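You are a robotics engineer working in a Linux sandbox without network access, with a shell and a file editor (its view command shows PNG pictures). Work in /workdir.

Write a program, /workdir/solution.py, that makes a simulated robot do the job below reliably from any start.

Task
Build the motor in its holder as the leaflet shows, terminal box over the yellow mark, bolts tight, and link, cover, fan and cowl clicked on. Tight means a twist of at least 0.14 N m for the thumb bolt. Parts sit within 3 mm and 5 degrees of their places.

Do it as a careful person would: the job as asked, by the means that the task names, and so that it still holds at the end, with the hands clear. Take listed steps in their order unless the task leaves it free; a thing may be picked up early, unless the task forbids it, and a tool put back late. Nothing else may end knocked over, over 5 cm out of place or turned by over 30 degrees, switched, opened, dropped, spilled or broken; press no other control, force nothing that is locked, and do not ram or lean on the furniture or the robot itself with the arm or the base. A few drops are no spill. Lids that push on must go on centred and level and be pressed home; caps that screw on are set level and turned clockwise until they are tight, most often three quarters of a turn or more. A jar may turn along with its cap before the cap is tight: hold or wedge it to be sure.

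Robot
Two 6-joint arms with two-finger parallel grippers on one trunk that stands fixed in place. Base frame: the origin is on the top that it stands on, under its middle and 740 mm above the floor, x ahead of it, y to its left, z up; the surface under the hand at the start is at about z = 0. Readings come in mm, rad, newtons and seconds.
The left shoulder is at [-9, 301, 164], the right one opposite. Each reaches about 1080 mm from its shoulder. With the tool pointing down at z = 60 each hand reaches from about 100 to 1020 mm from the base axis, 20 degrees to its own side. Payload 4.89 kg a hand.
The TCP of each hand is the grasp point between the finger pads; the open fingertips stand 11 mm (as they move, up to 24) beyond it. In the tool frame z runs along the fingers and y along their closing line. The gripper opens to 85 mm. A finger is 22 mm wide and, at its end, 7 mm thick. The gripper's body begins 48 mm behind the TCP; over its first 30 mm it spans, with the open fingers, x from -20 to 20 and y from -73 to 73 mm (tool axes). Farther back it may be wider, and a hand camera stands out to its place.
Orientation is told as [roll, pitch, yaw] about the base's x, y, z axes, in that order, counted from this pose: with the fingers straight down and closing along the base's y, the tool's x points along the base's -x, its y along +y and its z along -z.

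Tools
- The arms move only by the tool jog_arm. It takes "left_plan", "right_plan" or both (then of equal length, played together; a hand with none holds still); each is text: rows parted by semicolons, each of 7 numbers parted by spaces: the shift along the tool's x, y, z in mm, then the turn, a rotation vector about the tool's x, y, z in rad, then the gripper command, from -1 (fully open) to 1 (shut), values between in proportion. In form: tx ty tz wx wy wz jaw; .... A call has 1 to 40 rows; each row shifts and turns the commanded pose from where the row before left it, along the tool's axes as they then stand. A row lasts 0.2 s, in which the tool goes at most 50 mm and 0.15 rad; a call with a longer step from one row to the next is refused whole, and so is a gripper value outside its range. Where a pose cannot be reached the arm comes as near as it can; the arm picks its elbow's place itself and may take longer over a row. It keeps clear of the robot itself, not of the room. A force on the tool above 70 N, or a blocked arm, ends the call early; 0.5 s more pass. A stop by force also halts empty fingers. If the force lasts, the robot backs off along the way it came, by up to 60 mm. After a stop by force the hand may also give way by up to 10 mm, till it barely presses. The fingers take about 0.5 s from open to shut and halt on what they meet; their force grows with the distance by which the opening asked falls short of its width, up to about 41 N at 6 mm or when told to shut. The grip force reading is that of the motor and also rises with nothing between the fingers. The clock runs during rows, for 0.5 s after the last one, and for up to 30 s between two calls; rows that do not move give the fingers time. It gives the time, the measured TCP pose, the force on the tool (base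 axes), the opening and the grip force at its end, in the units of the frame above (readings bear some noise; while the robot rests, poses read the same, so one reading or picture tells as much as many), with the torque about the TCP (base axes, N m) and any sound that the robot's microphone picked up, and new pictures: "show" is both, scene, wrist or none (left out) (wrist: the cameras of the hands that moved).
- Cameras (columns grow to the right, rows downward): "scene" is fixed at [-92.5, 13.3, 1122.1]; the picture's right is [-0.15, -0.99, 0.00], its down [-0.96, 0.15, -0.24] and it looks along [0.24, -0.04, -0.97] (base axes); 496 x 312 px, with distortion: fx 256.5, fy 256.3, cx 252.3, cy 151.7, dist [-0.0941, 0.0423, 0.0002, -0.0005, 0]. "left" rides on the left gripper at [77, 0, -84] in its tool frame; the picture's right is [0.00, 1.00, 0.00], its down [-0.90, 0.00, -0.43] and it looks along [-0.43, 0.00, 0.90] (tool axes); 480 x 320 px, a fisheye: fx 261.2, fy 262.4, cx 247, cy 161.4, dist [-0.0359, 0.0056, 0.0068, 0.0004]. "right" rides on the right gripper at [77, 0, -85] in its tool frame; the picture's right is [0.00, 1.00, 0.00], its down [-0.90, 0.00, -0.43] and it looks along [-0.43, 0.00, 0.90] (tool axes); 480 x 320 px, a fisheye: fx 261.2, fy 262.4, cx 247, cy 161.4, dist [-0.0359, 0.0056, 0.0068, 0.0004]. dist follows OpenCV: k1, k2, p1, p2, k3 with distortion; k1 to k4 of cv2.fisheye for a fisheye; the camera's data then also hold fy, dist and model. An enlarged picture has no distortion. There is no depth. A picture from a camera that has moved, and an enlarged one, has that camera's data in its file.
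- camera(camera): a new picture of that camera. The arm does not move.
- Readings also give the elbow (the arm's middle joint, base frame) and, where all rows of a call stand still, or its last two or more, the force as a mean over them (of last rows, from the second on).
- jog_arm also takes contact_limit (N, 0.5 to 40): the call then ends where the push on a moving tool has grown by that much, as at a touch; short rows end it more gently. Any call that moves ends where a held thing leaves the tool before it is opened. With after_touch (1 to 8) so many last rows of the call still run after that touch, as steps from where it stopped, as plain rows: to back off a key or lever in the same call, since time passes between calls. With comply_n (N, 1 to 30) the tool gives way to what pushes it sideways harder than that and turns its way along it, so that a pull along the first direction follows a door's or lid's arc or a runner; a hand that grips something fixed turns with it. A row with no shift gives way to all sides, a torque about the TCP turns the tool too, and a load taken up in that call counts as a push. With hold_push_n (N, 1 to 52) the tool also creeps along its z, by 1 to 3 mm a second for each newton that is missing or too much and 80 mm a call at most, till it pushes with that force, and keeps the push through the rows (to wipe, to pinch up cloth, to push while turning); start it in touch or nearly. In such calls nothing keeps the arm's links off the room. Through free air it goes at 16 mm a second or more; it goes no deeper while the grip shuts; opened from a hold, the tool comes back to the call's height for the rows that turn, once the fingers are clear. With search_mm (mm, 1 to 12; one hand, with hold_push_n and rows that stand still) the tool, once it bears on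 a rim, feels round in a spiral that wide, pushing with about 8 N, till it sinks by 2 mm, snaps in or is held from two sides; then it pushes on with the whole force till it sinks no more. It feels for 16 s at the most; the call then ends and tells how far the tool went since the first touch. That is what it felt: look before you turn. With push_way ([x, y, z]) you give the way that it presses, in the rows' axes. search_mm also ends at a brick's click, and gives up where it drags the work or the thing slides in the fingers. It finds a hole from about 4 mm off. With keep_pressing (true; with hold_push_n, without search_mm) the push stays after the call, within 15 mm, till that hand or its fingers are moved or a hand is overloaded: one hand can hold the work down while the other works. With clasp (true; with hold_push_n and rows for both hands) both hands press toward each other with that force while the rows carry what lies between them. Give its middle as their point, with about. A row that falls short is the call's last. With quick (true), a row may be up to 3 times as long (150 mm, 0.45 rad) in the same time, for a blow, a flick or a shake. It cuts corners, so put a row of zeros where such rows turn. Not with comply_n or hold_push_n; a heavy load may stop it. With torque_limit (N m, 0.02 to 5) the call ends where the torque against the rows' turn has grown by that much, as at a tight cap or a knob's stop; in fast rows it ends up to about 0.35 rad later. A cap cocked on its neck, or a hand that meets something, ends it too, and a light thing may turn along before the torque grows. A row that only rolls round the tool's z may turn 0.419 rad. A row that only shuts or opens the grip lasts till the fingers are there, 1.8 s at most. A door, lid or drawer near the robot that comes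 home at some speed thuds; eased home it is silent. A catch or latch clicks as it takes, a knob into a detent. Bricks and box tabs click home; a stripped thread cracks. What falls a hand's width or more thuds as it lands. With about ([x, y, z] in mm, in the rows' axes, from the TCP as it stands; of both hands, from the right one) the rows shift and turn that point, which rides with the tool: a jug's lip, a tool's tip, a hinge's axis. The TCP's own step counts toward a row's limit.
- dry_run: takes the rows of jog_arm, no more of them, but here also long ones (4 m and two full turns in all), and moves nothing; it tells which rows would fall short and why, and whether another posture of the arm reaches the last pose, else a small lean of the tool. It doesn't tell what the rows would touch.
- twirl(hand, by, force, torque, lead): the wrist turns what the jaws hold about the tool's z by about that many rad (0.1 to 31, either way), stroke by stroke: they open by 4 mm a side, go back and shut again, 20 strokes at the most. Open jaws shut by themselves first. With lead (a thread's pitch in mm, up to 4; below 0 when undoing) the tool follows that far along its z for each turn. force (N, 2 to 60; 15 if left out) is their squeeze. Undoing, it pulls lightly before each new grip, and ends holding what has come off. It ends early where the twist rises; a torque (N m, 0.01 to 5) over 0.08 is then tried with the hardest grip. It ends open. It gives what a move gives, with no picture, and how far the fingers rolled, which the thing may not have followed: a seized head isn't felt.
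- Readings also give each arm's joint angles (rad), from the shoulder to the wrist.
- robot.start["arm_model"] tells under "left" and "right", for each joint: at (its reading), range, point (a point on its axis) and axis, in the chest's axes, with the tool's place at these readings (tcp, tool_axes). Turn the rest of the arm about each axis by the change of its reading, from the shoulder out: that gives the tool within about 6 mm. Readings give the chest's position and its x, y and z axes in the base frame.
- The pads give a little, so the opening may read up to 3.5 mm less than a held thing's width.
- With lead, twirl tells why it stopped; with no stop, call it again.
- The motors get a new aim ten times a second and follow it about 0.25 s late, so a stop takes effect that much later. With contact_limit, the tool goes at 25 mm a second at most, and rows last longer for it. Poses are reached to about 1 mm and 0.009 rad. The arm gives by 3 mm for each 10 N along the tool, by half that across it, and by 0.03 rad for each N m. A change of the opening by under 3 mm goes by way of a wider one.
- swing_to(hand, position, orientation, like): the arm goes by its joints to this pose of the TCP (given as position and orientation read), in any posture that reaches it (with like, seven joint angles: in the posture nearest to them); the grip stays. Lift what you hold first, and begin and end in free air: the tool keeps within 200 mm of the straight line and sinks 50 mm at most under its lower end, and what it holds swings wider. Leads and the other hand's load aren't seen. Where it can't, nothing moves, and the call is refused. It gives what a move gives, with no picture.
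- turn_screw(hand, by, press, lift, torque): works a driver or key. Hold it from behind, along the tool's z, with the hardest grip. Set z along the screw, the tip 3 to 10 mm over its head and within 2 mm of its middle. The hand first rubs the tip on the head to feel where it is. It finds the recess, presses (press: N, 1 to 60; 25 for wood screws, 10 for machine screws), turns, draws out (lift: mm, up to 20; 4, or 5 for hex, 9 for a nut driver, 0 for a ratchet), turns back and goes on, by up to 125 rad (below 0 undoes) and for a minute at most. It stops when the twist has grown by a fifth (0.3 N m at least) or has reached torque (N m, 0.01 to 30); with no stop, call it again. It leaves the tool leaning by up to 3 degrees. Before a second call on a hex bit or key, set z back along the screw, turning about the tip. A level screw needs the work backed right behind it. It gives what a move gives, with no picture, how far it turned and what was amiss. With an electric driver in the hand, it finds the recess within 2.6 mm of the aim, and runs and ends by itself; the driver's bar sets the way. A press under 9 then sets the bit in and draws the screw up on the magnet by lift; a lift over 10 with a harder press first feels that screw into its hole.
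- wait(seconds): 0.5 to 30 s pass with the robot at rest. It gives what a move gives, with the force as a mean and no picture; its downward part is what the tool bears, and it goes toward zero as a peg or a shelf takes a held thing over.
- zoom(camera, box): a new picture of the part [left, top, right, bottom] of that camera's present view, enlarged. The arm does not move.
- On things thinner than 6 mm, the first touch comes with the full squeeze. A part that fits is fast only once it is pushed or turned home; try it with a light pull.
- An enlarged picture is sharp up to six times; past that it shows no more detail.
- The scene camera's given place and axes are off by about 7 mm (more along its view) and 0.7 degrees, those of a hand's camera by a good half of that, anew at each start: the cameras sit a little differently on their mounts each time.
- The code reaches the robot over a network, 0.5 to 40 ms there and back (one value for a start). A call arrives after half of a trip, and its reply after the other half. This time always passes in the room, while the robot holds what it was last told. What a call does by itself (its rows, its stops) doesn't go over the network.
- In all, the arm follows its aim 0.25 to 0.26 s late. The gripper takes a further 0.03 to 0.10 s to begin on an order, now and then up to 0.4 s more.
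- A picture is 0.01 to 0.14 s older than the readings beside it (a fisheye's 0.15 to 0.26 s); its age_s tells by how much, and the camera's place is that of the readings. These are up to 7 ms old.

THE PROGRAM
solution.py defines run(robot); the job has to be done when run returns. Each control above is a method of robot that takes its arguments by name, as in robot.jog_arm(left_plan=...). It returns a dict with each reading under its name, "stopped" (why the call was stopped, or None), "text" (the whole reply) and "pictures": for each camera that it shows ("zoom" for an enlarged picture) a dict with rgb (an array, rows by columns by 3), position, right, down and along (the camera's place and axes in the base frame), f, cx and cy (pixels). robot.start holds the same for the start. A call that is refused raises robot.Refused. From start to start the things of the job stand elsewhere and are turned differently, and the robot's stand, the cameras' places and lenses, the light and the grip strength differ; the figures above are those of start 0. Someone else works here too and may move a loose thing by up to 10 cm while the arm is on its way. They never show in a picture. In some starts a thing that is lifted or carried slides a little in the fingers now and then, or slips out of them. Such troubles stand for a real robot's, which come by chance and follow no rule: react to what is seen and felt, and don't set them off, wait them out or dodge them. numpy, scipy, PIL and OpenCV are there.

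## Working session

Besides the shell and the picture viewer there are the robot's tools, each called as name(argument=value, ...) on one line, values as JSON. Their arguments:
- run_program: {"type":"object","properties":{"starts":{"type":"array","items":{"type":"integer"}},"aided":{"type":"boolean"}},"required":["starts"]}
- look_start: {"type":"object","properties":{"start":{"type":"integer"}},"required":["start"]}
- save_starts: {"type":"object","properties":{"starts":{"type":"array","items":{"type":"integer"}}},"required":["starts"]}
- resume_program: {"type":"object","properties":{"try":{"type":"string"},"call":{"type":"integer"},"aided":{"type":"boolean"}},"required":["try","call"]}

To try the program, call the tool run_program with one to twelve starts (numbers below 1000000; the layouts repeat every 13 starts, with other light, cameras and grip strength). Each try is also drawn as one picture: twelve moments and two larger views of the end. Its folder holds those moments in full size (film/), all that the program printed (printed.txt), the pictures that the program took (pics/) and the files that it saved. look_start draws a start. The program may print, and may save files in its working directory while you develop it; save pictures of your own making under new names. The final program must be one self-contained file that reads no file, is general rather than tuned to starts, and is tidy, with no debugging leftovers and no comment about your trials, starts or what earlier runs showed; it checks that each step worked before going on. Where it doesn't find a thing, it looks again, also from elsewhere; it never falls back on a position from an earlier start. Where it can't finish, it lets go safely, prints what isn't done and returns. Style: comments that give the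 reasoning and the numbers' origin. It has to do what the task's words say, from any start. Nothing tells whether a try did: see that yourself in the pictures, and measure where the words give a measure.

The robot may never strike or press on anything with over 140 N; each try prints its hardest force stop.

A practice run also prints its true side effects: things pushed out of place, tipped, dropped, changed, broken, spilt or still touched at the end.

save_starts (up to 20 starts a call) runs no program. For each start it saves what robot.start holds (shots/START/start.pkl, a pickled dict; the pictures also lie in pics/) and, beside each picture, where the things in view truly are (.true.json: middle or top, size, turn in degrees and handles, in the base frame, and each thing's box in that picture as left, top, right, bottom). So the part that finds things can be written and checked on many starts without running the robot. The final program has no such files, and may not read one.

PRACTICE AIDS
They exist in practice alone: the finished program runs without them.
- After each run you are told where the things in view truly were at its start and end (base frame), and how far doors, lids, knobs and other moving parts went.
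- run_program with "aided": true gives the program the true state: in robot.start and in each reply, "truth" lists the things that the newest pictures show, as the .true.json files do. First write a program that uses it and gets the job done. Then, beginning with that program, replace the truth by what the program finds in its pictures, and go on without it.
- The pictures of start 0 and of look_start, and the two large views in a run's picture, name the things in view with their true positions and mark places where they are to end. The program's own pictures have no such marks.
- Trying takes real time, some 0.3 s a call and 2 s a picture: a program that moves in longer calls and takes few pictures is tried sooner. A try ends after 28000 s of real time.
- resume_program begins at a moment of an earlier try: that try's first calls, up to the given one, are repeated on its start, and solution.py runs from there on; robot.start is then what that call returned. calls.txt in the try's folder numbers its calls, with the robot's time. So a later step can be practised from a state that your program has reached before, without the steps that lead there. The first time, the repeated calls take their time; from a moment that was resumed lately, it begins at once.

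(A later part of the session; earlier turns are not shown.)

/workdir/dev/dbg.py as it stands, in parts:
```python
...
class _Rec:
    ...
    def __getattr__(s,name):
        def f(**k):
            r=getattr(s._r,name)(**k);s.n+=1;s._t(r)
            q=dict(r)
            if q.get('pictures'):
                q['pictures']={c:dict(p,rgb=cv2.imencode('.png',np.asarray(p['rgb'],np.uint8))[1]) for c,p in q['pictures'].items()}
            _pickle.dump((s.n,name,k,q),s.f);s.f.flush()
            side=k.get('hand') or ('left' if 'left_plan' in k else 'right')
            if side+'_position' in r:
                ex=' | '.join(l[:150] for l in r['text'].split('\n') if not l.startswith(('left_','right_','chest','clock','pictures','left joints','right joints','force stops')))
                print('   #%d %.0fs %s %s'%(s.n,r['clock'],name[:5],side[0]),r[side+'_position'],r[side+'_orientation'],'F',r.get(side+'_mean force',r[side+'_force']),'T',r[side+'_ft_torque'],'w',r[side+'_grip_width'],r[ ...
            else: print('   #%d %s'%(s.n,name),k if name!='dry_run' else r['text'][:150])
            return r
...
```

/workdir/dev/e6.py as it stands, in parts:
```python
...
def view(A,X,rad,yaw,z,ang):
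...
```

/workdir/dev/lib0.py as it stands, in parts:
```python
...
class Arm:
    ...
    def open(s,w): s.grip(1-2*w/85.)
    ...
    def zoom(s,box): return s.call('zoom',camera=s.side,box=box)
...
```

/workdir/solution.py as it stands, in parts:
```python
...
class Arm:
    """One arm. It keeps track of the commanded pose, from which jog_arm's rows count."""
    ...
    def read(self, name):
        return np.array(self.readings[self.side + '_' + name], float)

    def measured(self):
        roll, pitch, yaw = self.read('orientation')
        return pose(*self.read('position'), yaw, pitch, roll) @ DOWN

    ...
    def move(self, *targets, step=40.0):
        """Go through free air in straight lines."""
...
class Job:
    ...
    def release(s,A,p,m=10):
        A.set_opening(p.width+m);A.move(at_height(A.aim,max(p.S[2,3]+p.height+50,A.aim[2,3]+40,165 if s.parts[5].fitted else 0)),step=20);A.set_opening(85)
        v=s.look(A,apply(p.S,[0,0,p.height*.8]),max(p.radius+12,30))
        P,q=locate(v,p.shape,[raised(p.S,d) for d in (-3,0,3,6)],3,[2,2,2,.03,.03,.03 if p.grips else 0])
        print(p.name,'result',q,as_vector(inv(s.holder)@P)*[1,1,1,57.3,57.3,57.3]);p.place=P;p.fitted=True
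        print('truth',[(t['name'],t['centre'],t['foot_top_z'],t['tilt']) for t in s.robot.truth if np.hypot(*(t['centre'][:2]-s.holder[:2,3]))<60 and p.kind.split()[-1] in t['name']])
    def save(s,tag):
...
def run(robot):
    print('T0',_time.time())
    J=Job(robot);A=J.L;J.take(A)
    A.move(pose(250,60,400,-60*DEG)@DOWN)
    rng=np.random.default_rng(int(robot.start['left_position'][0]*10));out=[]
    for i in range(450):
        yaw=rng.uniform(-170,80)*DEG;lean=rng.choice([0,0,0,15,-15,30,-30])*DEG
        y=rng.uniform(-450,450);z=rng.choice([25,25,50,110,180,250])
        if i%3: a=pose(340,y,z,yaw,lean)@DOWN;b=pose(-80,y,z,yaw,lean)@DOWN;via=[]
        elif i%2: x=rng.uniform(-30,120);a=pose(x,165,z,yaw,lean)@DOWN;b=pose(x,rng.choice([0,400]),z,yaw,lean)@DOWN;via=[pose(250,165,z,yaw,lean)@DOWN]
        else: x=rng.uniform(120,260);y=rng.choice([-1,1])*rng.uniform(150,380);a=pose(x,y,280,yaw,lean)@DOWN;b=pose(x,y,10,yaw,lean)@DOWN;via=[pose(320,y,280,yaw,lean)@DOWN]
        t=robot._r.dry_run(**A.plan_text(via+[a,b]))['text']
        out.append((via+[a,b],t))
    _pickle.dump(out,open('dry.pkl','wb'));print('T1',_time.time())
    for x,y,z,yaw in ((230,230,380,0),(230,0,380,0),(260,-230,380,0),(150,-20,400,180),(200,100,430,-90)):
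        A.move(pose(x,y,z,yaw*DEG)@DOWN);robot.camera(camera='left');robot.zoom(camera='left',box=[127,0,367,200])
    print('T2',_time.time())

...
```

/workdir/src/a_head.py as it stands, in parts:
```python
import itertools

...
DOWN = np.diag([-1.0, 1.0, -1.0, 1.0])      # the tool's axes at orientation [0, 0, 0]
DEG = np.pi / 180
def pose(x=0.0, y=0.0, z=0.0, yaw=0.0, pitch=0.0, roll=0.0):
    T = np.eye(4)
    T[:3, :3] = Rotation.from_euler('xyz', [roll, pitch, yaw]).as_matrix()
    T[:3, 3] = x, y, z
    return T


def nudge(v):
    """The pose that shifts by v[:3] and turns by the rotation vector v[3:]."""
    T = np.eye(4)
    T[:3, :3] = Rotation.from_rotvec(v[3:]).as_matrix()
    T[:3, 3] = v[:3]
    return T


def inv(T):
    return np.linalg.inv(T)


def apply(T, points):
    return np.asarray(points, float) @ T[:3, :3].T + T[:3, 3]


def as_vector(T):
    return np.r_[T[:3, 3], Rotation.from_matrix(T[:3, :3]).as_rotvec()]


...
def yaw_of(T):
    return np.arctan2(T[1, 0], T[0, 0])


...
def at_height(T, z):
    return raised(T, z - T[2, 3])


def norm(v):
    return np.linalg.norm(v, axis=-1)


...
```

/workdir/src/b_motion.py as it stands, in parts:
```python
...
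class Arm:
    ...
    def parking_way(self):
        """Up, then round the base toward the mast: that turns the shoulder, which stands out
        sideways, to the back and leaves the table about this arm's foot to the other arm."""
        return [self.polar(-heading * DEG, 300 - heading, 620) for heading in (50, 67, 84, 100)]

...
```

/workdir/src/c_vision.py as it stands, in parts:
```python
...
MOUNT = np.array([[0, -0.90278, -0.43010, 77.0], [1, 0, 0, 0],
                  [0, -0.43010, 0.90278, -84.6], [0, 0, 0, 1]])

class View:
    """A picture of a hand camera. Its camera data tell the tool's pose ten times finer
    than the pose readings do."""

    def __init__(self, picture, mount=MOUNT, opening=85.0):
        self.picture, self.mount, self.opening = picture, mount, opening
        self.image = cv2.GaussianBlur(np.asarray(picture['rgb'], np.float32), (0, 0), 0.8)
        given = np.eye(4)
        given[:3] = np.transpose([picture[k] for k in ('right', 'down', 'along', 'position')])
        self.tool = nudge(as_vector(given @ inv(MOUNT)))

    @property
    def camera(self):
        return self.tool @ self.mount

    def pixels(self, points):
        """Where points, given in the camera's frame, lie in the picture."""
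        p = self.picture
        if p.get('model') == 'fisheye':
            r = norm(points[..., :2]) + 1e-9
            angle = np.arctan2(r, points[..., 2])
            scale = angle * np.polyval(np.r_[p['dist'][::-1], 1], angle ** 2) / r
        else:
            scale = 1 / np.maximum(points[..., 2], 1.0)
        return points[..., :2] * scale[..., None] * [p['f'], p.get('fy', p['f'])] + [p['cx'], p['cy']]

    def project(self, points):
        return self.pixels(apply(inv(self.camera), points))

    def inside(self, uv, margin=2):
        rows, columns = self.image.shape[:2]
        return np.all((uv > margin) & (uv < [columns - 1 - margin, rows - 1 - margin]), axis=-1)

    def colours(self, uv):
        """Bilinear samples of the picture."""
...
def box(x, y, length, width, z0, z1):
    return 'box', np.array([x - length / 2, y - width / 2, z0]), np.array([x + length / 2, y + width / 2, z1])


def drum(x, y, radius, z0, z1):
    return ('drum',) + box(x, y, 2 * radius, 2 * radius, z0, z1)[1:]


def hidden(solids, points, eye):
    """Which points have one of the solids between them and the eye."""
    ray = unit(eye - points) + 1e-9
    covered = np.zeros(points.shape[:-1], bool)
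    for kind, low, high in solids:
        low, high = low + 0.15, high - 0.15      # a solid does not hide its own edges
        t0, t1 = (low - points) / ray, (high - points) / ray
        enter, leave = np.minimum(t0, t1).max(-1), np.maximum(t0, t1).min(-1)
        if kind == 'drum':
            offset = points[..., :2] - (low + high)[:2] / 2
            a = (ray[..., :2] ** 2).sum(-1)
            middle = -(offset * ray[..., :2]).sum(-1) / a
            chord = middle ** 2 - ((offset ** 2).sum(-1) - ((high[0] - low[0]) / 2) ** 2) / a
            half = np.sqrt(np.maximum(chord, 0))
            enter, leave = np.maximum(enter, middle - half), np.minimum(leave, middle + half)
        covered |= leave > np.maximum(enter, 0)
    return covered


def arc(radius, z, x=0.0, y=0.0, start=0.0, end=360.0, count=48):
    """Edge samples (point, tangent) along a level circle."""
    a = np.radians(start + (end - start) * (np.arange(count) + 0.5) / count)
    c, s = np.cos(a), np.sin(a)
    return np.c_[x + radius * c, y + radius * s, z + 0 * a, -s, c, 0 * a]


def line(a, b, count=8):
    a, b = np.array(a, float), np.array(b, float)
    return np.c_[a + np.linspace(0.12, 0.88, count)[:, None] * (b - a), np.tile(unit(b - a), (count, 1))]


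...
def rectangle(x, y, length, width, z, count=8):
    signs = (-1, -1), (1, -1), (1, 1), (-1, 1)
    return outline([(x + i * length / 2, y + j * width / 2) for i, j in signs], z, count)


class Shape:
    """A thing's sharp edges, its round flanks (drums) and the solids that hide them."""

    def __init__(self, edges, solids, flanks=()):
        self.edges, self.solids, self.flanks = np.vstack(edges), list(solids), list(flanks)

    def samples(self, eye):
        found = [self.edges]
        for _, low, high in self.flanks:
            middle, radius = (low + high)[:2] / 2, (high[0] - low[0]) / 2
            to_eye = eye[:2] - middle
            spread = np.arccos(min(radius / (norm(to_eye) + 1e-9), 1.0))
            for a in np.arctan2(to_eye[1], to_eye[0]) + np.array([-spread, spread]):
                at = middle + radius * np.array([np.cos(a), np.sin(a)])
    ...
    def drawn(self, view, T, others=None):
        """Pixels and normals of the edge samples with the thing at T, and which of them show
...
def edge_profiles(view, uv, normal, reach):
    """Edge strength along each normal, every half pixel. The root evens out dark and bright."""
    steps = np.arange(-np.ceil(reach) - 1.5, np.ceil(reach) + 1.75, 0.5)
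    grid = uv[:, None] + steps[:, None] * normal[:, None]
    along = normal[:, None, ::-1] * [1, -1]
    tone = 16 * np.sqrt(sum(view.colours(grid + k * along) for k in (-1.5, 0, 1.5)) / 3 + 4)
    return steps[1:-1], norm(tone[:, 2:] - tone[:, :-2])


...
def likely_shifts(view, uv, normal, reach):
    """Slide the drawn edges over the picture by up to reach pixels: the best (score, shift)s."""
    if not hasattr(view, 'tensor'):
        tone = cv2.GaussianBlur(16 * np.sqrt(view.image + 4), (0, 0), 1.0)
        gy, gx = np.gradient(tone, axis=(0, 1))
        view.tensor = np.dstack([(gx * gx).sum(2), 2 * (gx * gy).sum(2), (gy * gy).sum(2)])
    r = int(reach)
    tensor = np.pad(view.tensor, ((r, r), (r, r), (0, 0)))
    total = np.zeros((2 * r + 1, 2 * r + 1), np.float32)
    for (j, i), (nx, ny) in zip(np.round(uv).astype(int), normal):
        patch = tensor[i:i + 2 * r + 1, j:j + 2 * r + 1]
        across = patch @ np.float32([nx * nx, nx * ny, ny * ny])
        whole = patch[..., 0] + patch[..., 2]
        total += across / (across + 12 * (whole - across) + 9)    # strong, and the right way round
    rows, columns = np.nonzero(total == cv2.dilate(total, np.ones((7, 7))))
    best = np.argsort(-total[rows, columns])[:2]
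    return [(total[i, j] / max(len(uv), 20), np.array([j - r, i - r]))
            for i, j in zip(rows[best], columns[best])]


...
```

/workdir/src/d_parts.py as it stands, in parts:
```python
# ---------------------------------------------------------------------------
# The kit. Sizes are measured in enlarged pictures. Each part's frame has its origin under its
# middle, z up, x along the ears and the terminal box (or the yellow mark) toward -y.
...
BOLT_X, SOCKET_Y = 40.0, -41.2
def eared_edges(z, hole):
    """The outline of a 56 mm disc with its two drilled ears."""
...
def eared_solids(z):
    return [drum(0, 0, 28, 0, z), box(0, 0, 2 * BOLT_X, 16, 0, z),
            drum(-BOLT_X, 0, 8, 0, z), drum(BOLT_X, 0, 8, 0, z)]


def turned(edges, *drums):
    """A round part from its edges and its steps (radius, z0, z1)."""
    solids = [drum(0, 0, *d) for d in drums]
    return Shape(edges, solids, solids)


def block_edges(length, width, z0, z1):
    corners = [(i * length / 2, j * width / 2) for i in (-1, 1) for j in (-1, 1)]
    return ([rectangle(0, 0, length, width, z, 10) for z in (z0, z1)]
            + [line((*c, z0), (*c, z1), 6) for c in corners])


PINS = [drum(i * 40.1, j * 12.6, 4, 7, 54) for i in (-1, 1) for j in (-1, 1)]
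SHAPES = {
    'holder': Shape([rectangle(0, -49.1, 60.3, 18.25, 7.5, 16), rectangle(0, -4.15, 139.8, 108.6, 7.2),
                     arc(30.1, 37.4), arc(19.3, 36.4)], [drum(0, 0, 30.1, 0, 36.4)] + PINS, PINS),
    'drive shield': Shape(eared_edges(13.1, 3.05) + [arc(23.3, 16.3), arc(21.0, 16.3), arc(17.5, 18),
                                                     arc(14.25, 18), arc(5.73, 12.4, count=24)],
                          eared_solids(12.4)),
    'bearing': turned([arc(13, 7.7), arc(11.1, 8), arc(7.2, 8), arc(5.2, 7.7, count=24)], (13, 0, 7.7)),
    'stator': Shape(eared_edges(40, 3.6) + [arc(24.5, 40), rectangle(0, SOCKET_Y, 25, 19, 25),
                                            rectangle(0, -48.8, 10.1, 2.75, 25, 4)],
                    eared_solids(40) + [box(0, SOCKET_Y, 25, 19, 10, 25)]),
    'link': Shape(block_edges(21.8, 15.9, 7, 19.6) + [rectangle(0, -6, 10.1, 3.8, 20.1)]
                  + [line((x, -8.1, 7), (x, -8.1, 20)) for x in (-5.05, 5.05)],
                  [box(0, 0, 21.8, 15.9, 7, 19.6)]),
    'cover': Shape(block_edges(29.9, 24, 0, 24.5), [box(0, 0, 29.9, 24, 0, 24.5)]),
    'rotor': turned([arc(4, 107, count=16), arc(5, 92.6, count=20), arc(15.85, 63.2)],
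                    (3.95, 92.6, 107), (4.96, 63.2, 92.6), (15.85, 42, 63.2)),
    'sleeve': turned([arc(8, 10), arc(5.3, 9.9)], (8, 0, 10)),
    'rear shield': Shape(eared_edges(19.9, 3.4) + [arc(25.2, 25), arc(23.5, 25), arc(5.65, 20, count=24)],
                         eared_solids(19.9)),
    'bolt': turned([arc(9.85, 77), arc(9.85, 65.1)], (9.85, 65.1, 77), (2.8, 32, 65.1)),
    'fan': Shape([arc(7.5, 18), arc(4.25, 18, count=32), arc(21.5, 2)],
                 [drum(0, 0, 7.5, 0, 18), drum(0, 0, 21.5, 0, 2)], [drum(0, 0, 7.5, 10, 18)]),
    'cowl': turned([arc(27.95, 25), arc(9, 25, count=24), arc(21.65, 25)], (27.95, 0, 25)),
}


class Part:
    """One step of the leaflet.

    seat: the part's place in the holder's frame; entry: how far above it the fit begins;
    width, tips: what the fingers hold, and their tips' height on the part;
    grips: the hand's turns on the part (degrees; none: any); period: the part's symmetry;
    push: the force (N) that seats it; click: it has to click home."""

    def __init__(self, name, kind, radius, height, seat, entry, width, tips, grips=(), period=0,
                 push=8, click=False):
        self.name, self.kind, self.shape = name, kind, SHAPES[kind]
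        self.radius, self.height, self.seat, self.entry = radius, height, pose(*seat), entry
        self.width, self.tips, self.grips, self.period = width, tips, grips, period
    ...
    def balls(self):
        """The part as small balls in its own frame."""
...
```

```bash
cd /workdir && python3 - <<'E'
s=open('src/c_vision.py').read()
s=s.replace('''    """A picture of a hand camera. Its camera data tell the tool's pose ten times finer
    than the pose readings do."""

    def __init__(self, picture, mount=MOUNT, opening=85.0):
        self.picture, self.mount, self.opening = picture, mount, opening
        self.image = cv2.GaussianBlur(np.asarray(picture['rgb'], np.float32), (0, 0), 0.8)
        given = np.eye(4)
        given[:3] = np.transpose([picture[k] for k in ('right', 'down', 'along', 'position')])
        self.tool = nudge(as_vector(given @ inv(MOUNT)))
''','''    """An enlarged picture of a hand camera. The tool's place comes from the readings, its axes
    from the camera's data, which tell them ten times finer."""

    def __init__(self, picture, position, mount, opening):
        self.picture, self.mount, self.opening = picture, mount, opening
        self.image = cv2.GaussianBlur(np.asarray(picture['rgb'], np.float32), (0, 0), 0.8)
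        axes = np.eye(4)
        axes[:3, :3] = np.transpose([picture[k] for k in ('right', 'down', 'along')])
        self.tool = nudge(np.r_[position, as_vector(axes @ inv(MOUNT))[3:]])
        self.tensor = edge_tensor(cv2.GaussianBlur(self.image, (0, 0), 1.0))
''')
a=s.index("        if p.get('model') == 'fisheye':");b=s.index("    def project(self")
s=s[:a]+"        return points[..., :2] / np.maximum(points[..., 2:], 1.0) * p['f'] + [p['cx'], p['cy']]\n\n"+s[b:]
s=s.replace('''class View:''','''def tone(colours):
    """The root of the colours, so that edges in dark and in bright places count alike."""
    return 16 * np.sqrt(colours + 4)


def edge_tensor(image):
    gy, gx = np.gradient(tone(image), axis=(0, 1))
    return np.dstack([(gx * gx).sum(2), 2 * (gx * gy).sum(2), (gy * gy).sum(2)])


def edginess(tensor, nx, ny):
    """Near 1 where an edge is well over the grain and within some 15 degrees of this normal."""
    across = tensor @ np.float32([nx * nx, nx * ny, ny * ny])
    return across / (across + 12 * (tensor[..., 0] + tensor[..., 2] - across) + 9)


def likeness(colours, paint):
    """How well colours fit a paint, from 0 to 1. Ratios stand up to the cameras' exposure."""
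    r, g, b = np.moveaxis(colours, -1, 0) + 4
    tint = np.maximum(r, b) / np.minimum(r, b)
    measure, none, full = {'red': (r / g, 1.15, 1.4), 'blue': (b / r, 1.2, 1.6),
                           'yellow': (np.minimum(r, g) / b, 1.25, 1.5),
                           'grey': (tint, 1.7, 1.45), 'black': (g * tint, 130, 90)}[paint]
    return np.clip((measure - none) / (full - none), 0, 1)


class View:''')
s=s.replace("        covered |= leave > np.maximum(enter, 0)\n","        covered |= (leave > enter) & (enter > 0)\n")
s=s.replace('''    """Which points have one of the solids between them and the eye."""''','''    """Which points have one of the solids between them and the eye. Points within a solid
    count as seen: they belong to something that sits in a hollow part."""''')
s=s.replace('''    """A thing's sharp edges, its round flanks (drums) and the solids that hide them."""

    def __init__(self, edges, solids, flanks=()):
        self.edges, self.solids, self.flanks = np.vstack(edges), list(solids), list(flanks)
''','''    """What a thing looks like: its sharp edges, the solids that it fills, the drums whose flanks
    show, and spots that bear its paint. It repeats after period degrees (0: it is round)."""

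    def __init__(self, period, paint, spots, edges, solids, flanks=()):
        self.period, self.paint, self.spots = period, paint, spots[:, :3]
        self.edges, self.solids, self.flanks = np.vstack(edges), list(solids), list(flanks)
        self.radius, self.height = norm(self.edges[:, :2]).max(), self.edges[:, 2].max()

    def room(self, T, balls):
        """The least distance between the balls and the thing at T."""
        points, least = apply(inv(T), balls[:, :3]), np.inf
        for kind, low, high in self.solids:
            outside = np.maximum(low - points, points - high)
            if kind == 'drum':
                outside[:, 0] = norm((points - (low + high) / 2)[:, :2]) - (high - low)[0] / 2
                outside[:, 1] = 0
            least = min(least, (norm(np.maximum(outside, 0)) - balls[:, 3]).min())
        return least
''')
s=s.replace('''    """Edge strength along each normal, every half pixel. The root evens out dark and bright."""''','''    """Edge strength along each normal, every half pixel."""''')
s=s.replace('''    tone = 16 * np.sqrt(sum(view.colours(grid + k * along) for k in (-1.5, 0, 1.5)) / 3 + 4)
    return steps[1:-1], norm(tone[:, 2:] - tone[:, :-2])''','''    profile = tone(sum(view.colours(grid + k * along) for k in (-1.5, 0, 1.5)) / 3)
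    return steps[1:-1], norm(profile[:, 2:] - profile[:, :-2])''')
a=s.index("    if not hasattr(view, 'tensor'):");b=s.index("    r = int(reach)")
s=s[:a]+s[b:]
a=s.index("        patch = tensor[i:i");b=s.index("    rows, columns = np.nonzero(total ==")
s=s[:a]+"        total += edginess(tensor[i:i + 2 * r + 1, j:j + 2 * r + 1], nx, ny)\n"+s[b:]
s+='''class TableMap:
    """A wide picture redrawn as plans of the table at several heights. In such a plan a level
    edge has its true shape wherever it lies, so a shape can be slid over the whole of it."""

    CELL = 1.25     # mm, about a pixel of the wide pictures

    def __init__(self, view, middle, radius):
        steps = np.arange(-radius, radius, self.CELL)
        self.view, self.grid = view, np.dstack(np.meshgrid(middle[0] + steps, middle[1] + steps))
        self.plan, self.layer = functools.cache(self.plan), functools.cache(self.layer)

    def plan(self, z):
        uv = self.view.project(np.dstack([self.grid, np.full(self.grid.shape[:2], z)]))
        image = cv2.remap(self.view.image, np.float32(uv), None, cv2.INTER_LINEAR)
        seen = np.float32(self.view.inside(uv, 3))
        return image, edge_tensor(image) * seen[..., None], seen

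    def layer(self, z, what):
        """The evidence at a height for a paint, or for an edge with its normal at this angle."""
        image, tensor, seen = self.plan(z)
        if isinstance(what, str):
            return np.pad(likeness(image, what) * seen, 80)
        edges = edginess(tensor, np.cos(what * DEG), np.sin(what * DEG))
        return np.pad(edges - 0.7 * cv2.blur(edges, (15, 15)), 80)       # clutter counts for less

    def total(self, points, whats):
        n = len(self.grid)
        cells = np.round(points[:, :2] / self.CELL).astype(int) + 80
        return sum(self.layer(3 * round(z / 3), what)[i:i + n, j:j + n]
                   for (j, i), z, what in zip(cells, points[:, 2], whats)) / len(points)

    def candidates(self, shape, floor, count=3):
        """The likeliest poses of a shape that stands at this height."""
        level = shape.edges[np.abs(shape.edges[:, 5]) < 0.1]
        yaws = np.radians(np.arange(0, shape.period or 1, 10))
        scores = []
        for T in (pose(z=floor, yaw=yaw) for yaw in yaws):
            normals = np.degrees(np.arctan2(level[:, 4], level[:, 3]) + yaw_of(T)) + 90
            edges = self.total(apply(T, level[:, :3]), np.round(normals / 15) % 12 * 15)
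            paint = self.total(apply(T, shape.spots), itertools.repeat(shape.paint))
            scores.append(edges * (paint + 0.1))
        best, turn = np.max(scores, axis=0), np.argmax(scores, axis=0)
        peaks = np.argwhere((best == cv2.dilate(best, np.ones((21, 21)))) & (best > 0.08))
        peaks = sorted(map(tuple, peaks), key=lambda cell: -best[cell])[:count]
        return [(best[cell], pose(*self.grid[cell], floor, yaws[turn[cell]])) for cell in peaks]


'''
open('src/c_vision.py','w').write(s)
s=open('src/a_head.py').read().replace("import itertools","import functools\nimport itertools");open('src/a_head.py','w').write(s)

s=open('src/d_parts.py').read()
a=s.index("def turned(edges");b=s.index("def block_edges")
s=s[:a]+'''def turned(paint, spots, edges, *steps):
    """A round part from its edges and its steps (radius, z0, z1)."""
    solids = [drum(0, 0, *step) for step in steps]
    return Shape(0, paint, spots, edges, solids, solids)


'''+s[b:]
a=s.index("PINS = ")
s=s[:a]+'''PINS = [drum(i * 40.1, j * 12.6, 4, 7, 54) for i in (-1, 1) for j in (-1, 1)]
HOLDER = Shape(360, 'yellow', rectangle(0, -49.1, 54, 12, 7.5, 4),
               [rectangle(0, -49.1, 60.3, 18.25, 7.5, 16), rectangle(0, -4.15, 139.8, 108.6, 7.2),
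                arc(30.1, 37.4), arc(19.3, 36.4)],
               [drum(0, 0, 30.1, 0, 36.4), box(0, -4.15, 139.8, 108.6, 0, 7.2)] + PINS, PINS)
BLOCK = Shape(180, 'grey', rectangle(0, 0, 140, 40, 34, 4), block_edges(150, 50, 0, 34),
              [box(0, 0, 150, 50, 0, 34)])
DRIVE_SHIELD = Shape(180, 'blue', arc(25.7, 14, count=16),
                     eared_edges(13.1, 3.05) + [arc(23.3, 16.3), arc(21.0, 16.3), arc(17.5, 18),
                                                arc(14.25, 18), arc(5.73, 12.4, count=24)],
                     eared_solids(12.4))
BEARING = turned('red', arc(9.1, 8, count=16),
                 [arc(13, 7.7), arc(11.1, 8), arc(7.2, 8), arc(5.2, 7.7, count=24)], (13, 0, 7.7))
STATOR = Shape(360, 'yellow', np.r_[arc(26.2, 40, count=12), line((-4, -48.8, 25), (4, -48.8, 25), 4)],
               eared_edges(40, 3.6) + [arc(24.5, 40), rectangle(0, SOCKET_Y, 25, 19, 25),
                                       rectangle(0, -48.8, 10.1, 2.75, 25, 4)],
               eared_solids(40) + [box(0, SOCKET_Y, 25, 19, 10, 25)])
LINK = Shape(360, 'red', np.r_[line((-8, -7, 20), (-8, 3, 20), 4), line((8, -7, 20), (8, 3, 20), 4)],
             block_edges(21.8, 15.9, 7, 19.6) + [rectangle(0, -6, 10.1, 3.8, 20.1)]
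             + [line((x, -8.1, 7), (x, -8.1, 20)) for x in (-5.05, 5.05)],
             [box(0, 0, 21.8, 15.9, 7, 19.6)])
COVER = Shape(180, 'black', rectangle(0, 0, 22, 16, 25, 4), block_edges(29.9, 24, 0, 24.5),
              [box(0, 0, 29.9, 24, 0, 24.5)])
ROTOR = turned('grey', arc(11, 64, count=16),
               [arc(4, 107, count=16), arc(5, 92.6, count=20), arc(15.85, 63.2)],
               (3.95, 92.6, 107), (4.96, 63.2, 92.6), (15.85, 42, 63.2))
SLEEVE = turned('yellow', arc(6.7, 10, count=16), [arc(8, 10), arc(5.3, 9.9)], (8, 0, 10))
REAR_SHIELD = Shape(180, 'grey', arc(14, 20, count=16),
                    eared_edges(19.9, 3.4) + [arc(25.2, 25), arc(23.5, 25), arc(5.65, 20, count=24)],
                    eared_solids(19.9))
BOLT = turned('black', arc(6, 77, count=12), [arc(9.85, 77), arc(9.85, 65.1)],
              (9.85, 65.1, 77), (2.8, 32, 65.1))
FAN = Shape(0, 'grey', arc(6, 18, count=12), [arc(7.5, 18), arc(4.25, 18, count=32), arc(21.5, 2)],
            [drum(0, 0, 7.5, 0, 18), drum(0, 0, 21.5, 0, 2)], [drum(0, 0, 7.5, 10, 18)])
COWL = turned('blue', np.r_[arc(24.8, 25, count=12), arc(5, 25, count=4)],
              [arc(27.95, 25), arc(9, 25, count=24), arc(21.65, 25)], (27.95, 0, 25))


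'''
open('src/d_parts.py','w').write(s)
E
cat > tools/common.py <<'E'
import pickle,glob,sys,os,json,re,time,collections
import numpy as np, cv2
np.set_printoptions(precision=2,suppress=True,linewidth=200)
for _f in sorted(glob.glob('/workdir/src/*.py')): exec(compile(open(_f).read(),_f,'exec'))
def rundir(run,start=None): return glob.glob('/workdir/runs/%03d_start%s'%(run,'*' if start is None else start))[0]
def starts(run): return sorted(int(d.split('start')[-1]) for d in glob.glob('/workdir/runs/%03d_start*'%run))
def load(run,start=None):
    f=open(rundir(run,start)+'/log.pkl','rb');out={};last={}
    while True:
        try:n,name,k,r=pickle.load(f)
        except Exception:break
        if 'left_position' in r:last=r
        r['name']=name;r['args']=k;r['last']=last;out[n]=r
    return out
def pic(r):
    p=dict(list(r['pictures'].values())[0]);p['rgb']=cv2.imdecode(p['rgb'],1);return p
def vw(r,mounts=None):
    s=r['args']['camera'];v=View(pic(r),r['last'][s+'_position'],mounts[s] if mounts else MOUNT,r['last'][s+'_grip_width']);v.side=s;return v
def overlay(v,items,sc=2,others=(),gain=1.4):
    im=cv2.resize(np.clip(v.picture['rgb'][...,::-1]*float(gain),0,255).astype(np.uint8),None,fx=sc,fy=sc,interpolation=cv2.INTER_CUBIC if sc>=1 else cv2.INTER_AREA)
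    for sh,T in items:
        uv,n,s=sh.drawn(v,T,others)
        for u in uv[s]: cv2.circle(im,tuple(np.round(((u+.5)*sc-.5)*16).astype(int)),int(12*max(sc,1)),(255,0,255),-1,cv2.LINE_AA,4)
    return im
def label(im,t):
    cv2.putText(im,t,(3,14),0,.45,(0,255,255),1);return im
def mont(ims,cols,out='/workdir/tmp/a.png'):
    h=max(i.shape[0] for i in ims);w=max(i.shape[1] for i in ims)
    M=np.zeros(((len(ims)+cols-1)//cols*h,cols*w,3),np.uint8)
    for k,i in enumerate(ims): M[k//cols*h:k//cols*h+i.shape[0],k%cols*w:k%cols*w+i.shape[1]]=i
    cv2.imwrite(out,M)
def truth0(layout):
    th={}
    for f in glob.glob(f'/workdir/shots/{layout%13}/pics/*.true.json'):
        for t in json.load(open(f))['things']: th[(t['name'],tuple(t['centre']))]=t
    return list(th.values())
def tpose(t):
    T=pose(*t['centre'][:2],t['foot_top_z'][0],t['yaw']*DEG)
    return T@pose(0,12.5) if 'stator' in t['name'] else T
KIND={'drive shield':DRIVE_SHIELD,'ball bearing':BEARING,'small stator':STATOR,'delta link':LINK,'terminal cover':COVER,'rotor':ROTOR,'spacer sleeve':SLEEVE,'rear shield':REAR_SHIELD,'thumb bolt':BOLT,'fan':FAN,'fan cowl':COWL,'drilled block':BLOCK,'holder':HOLDER}
FLOOR={'ball bearing':13,'spacer sleeve':13,'rotor':4,'thumb bolt':4}
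E
cat > dev/e9.py <<'E'
def run(robot):
    rd=dict(robot.start);R=Arm(robot,'right',rd);L=Arm(robot,'left',rd)
    def look(A,X,rad):
        Xc=apply(inv(A.measured()@MOUNT),X);r=np.hypot(*Xc[:2])+1e-9
        u=[247,161]+259*np.arctan2(r,Xc[2])*Xc[:2]/r;h=max(36,261*np.arctan(rad/norm(Xc)))
        u=np.clip(u,h,[480-h,320-h]);robot.zoom(camera=A.side,box=[int(c) for c in np.r_[u-h,u+h]])
    for A in (L,R): A.move(at_height(A.aim,420))
    for A,B in ((R,L),(L,R)):
        B.move(*B.parking_way())
        if A is L:A.move(*A.parking_way()[::-1])
        for y in (70,-270):
            y*=A.sign
            A.move(pose(190,y+60*A.sign,420,-A.sign*90*DEG)@DOWN)
            for x in (70,310):look(A,[x,y,0],200)
E
cat src/*.py dev/e9.py dev/dbg.py > solution.py; python3 --version
```

```text
Python 3.13.15
```

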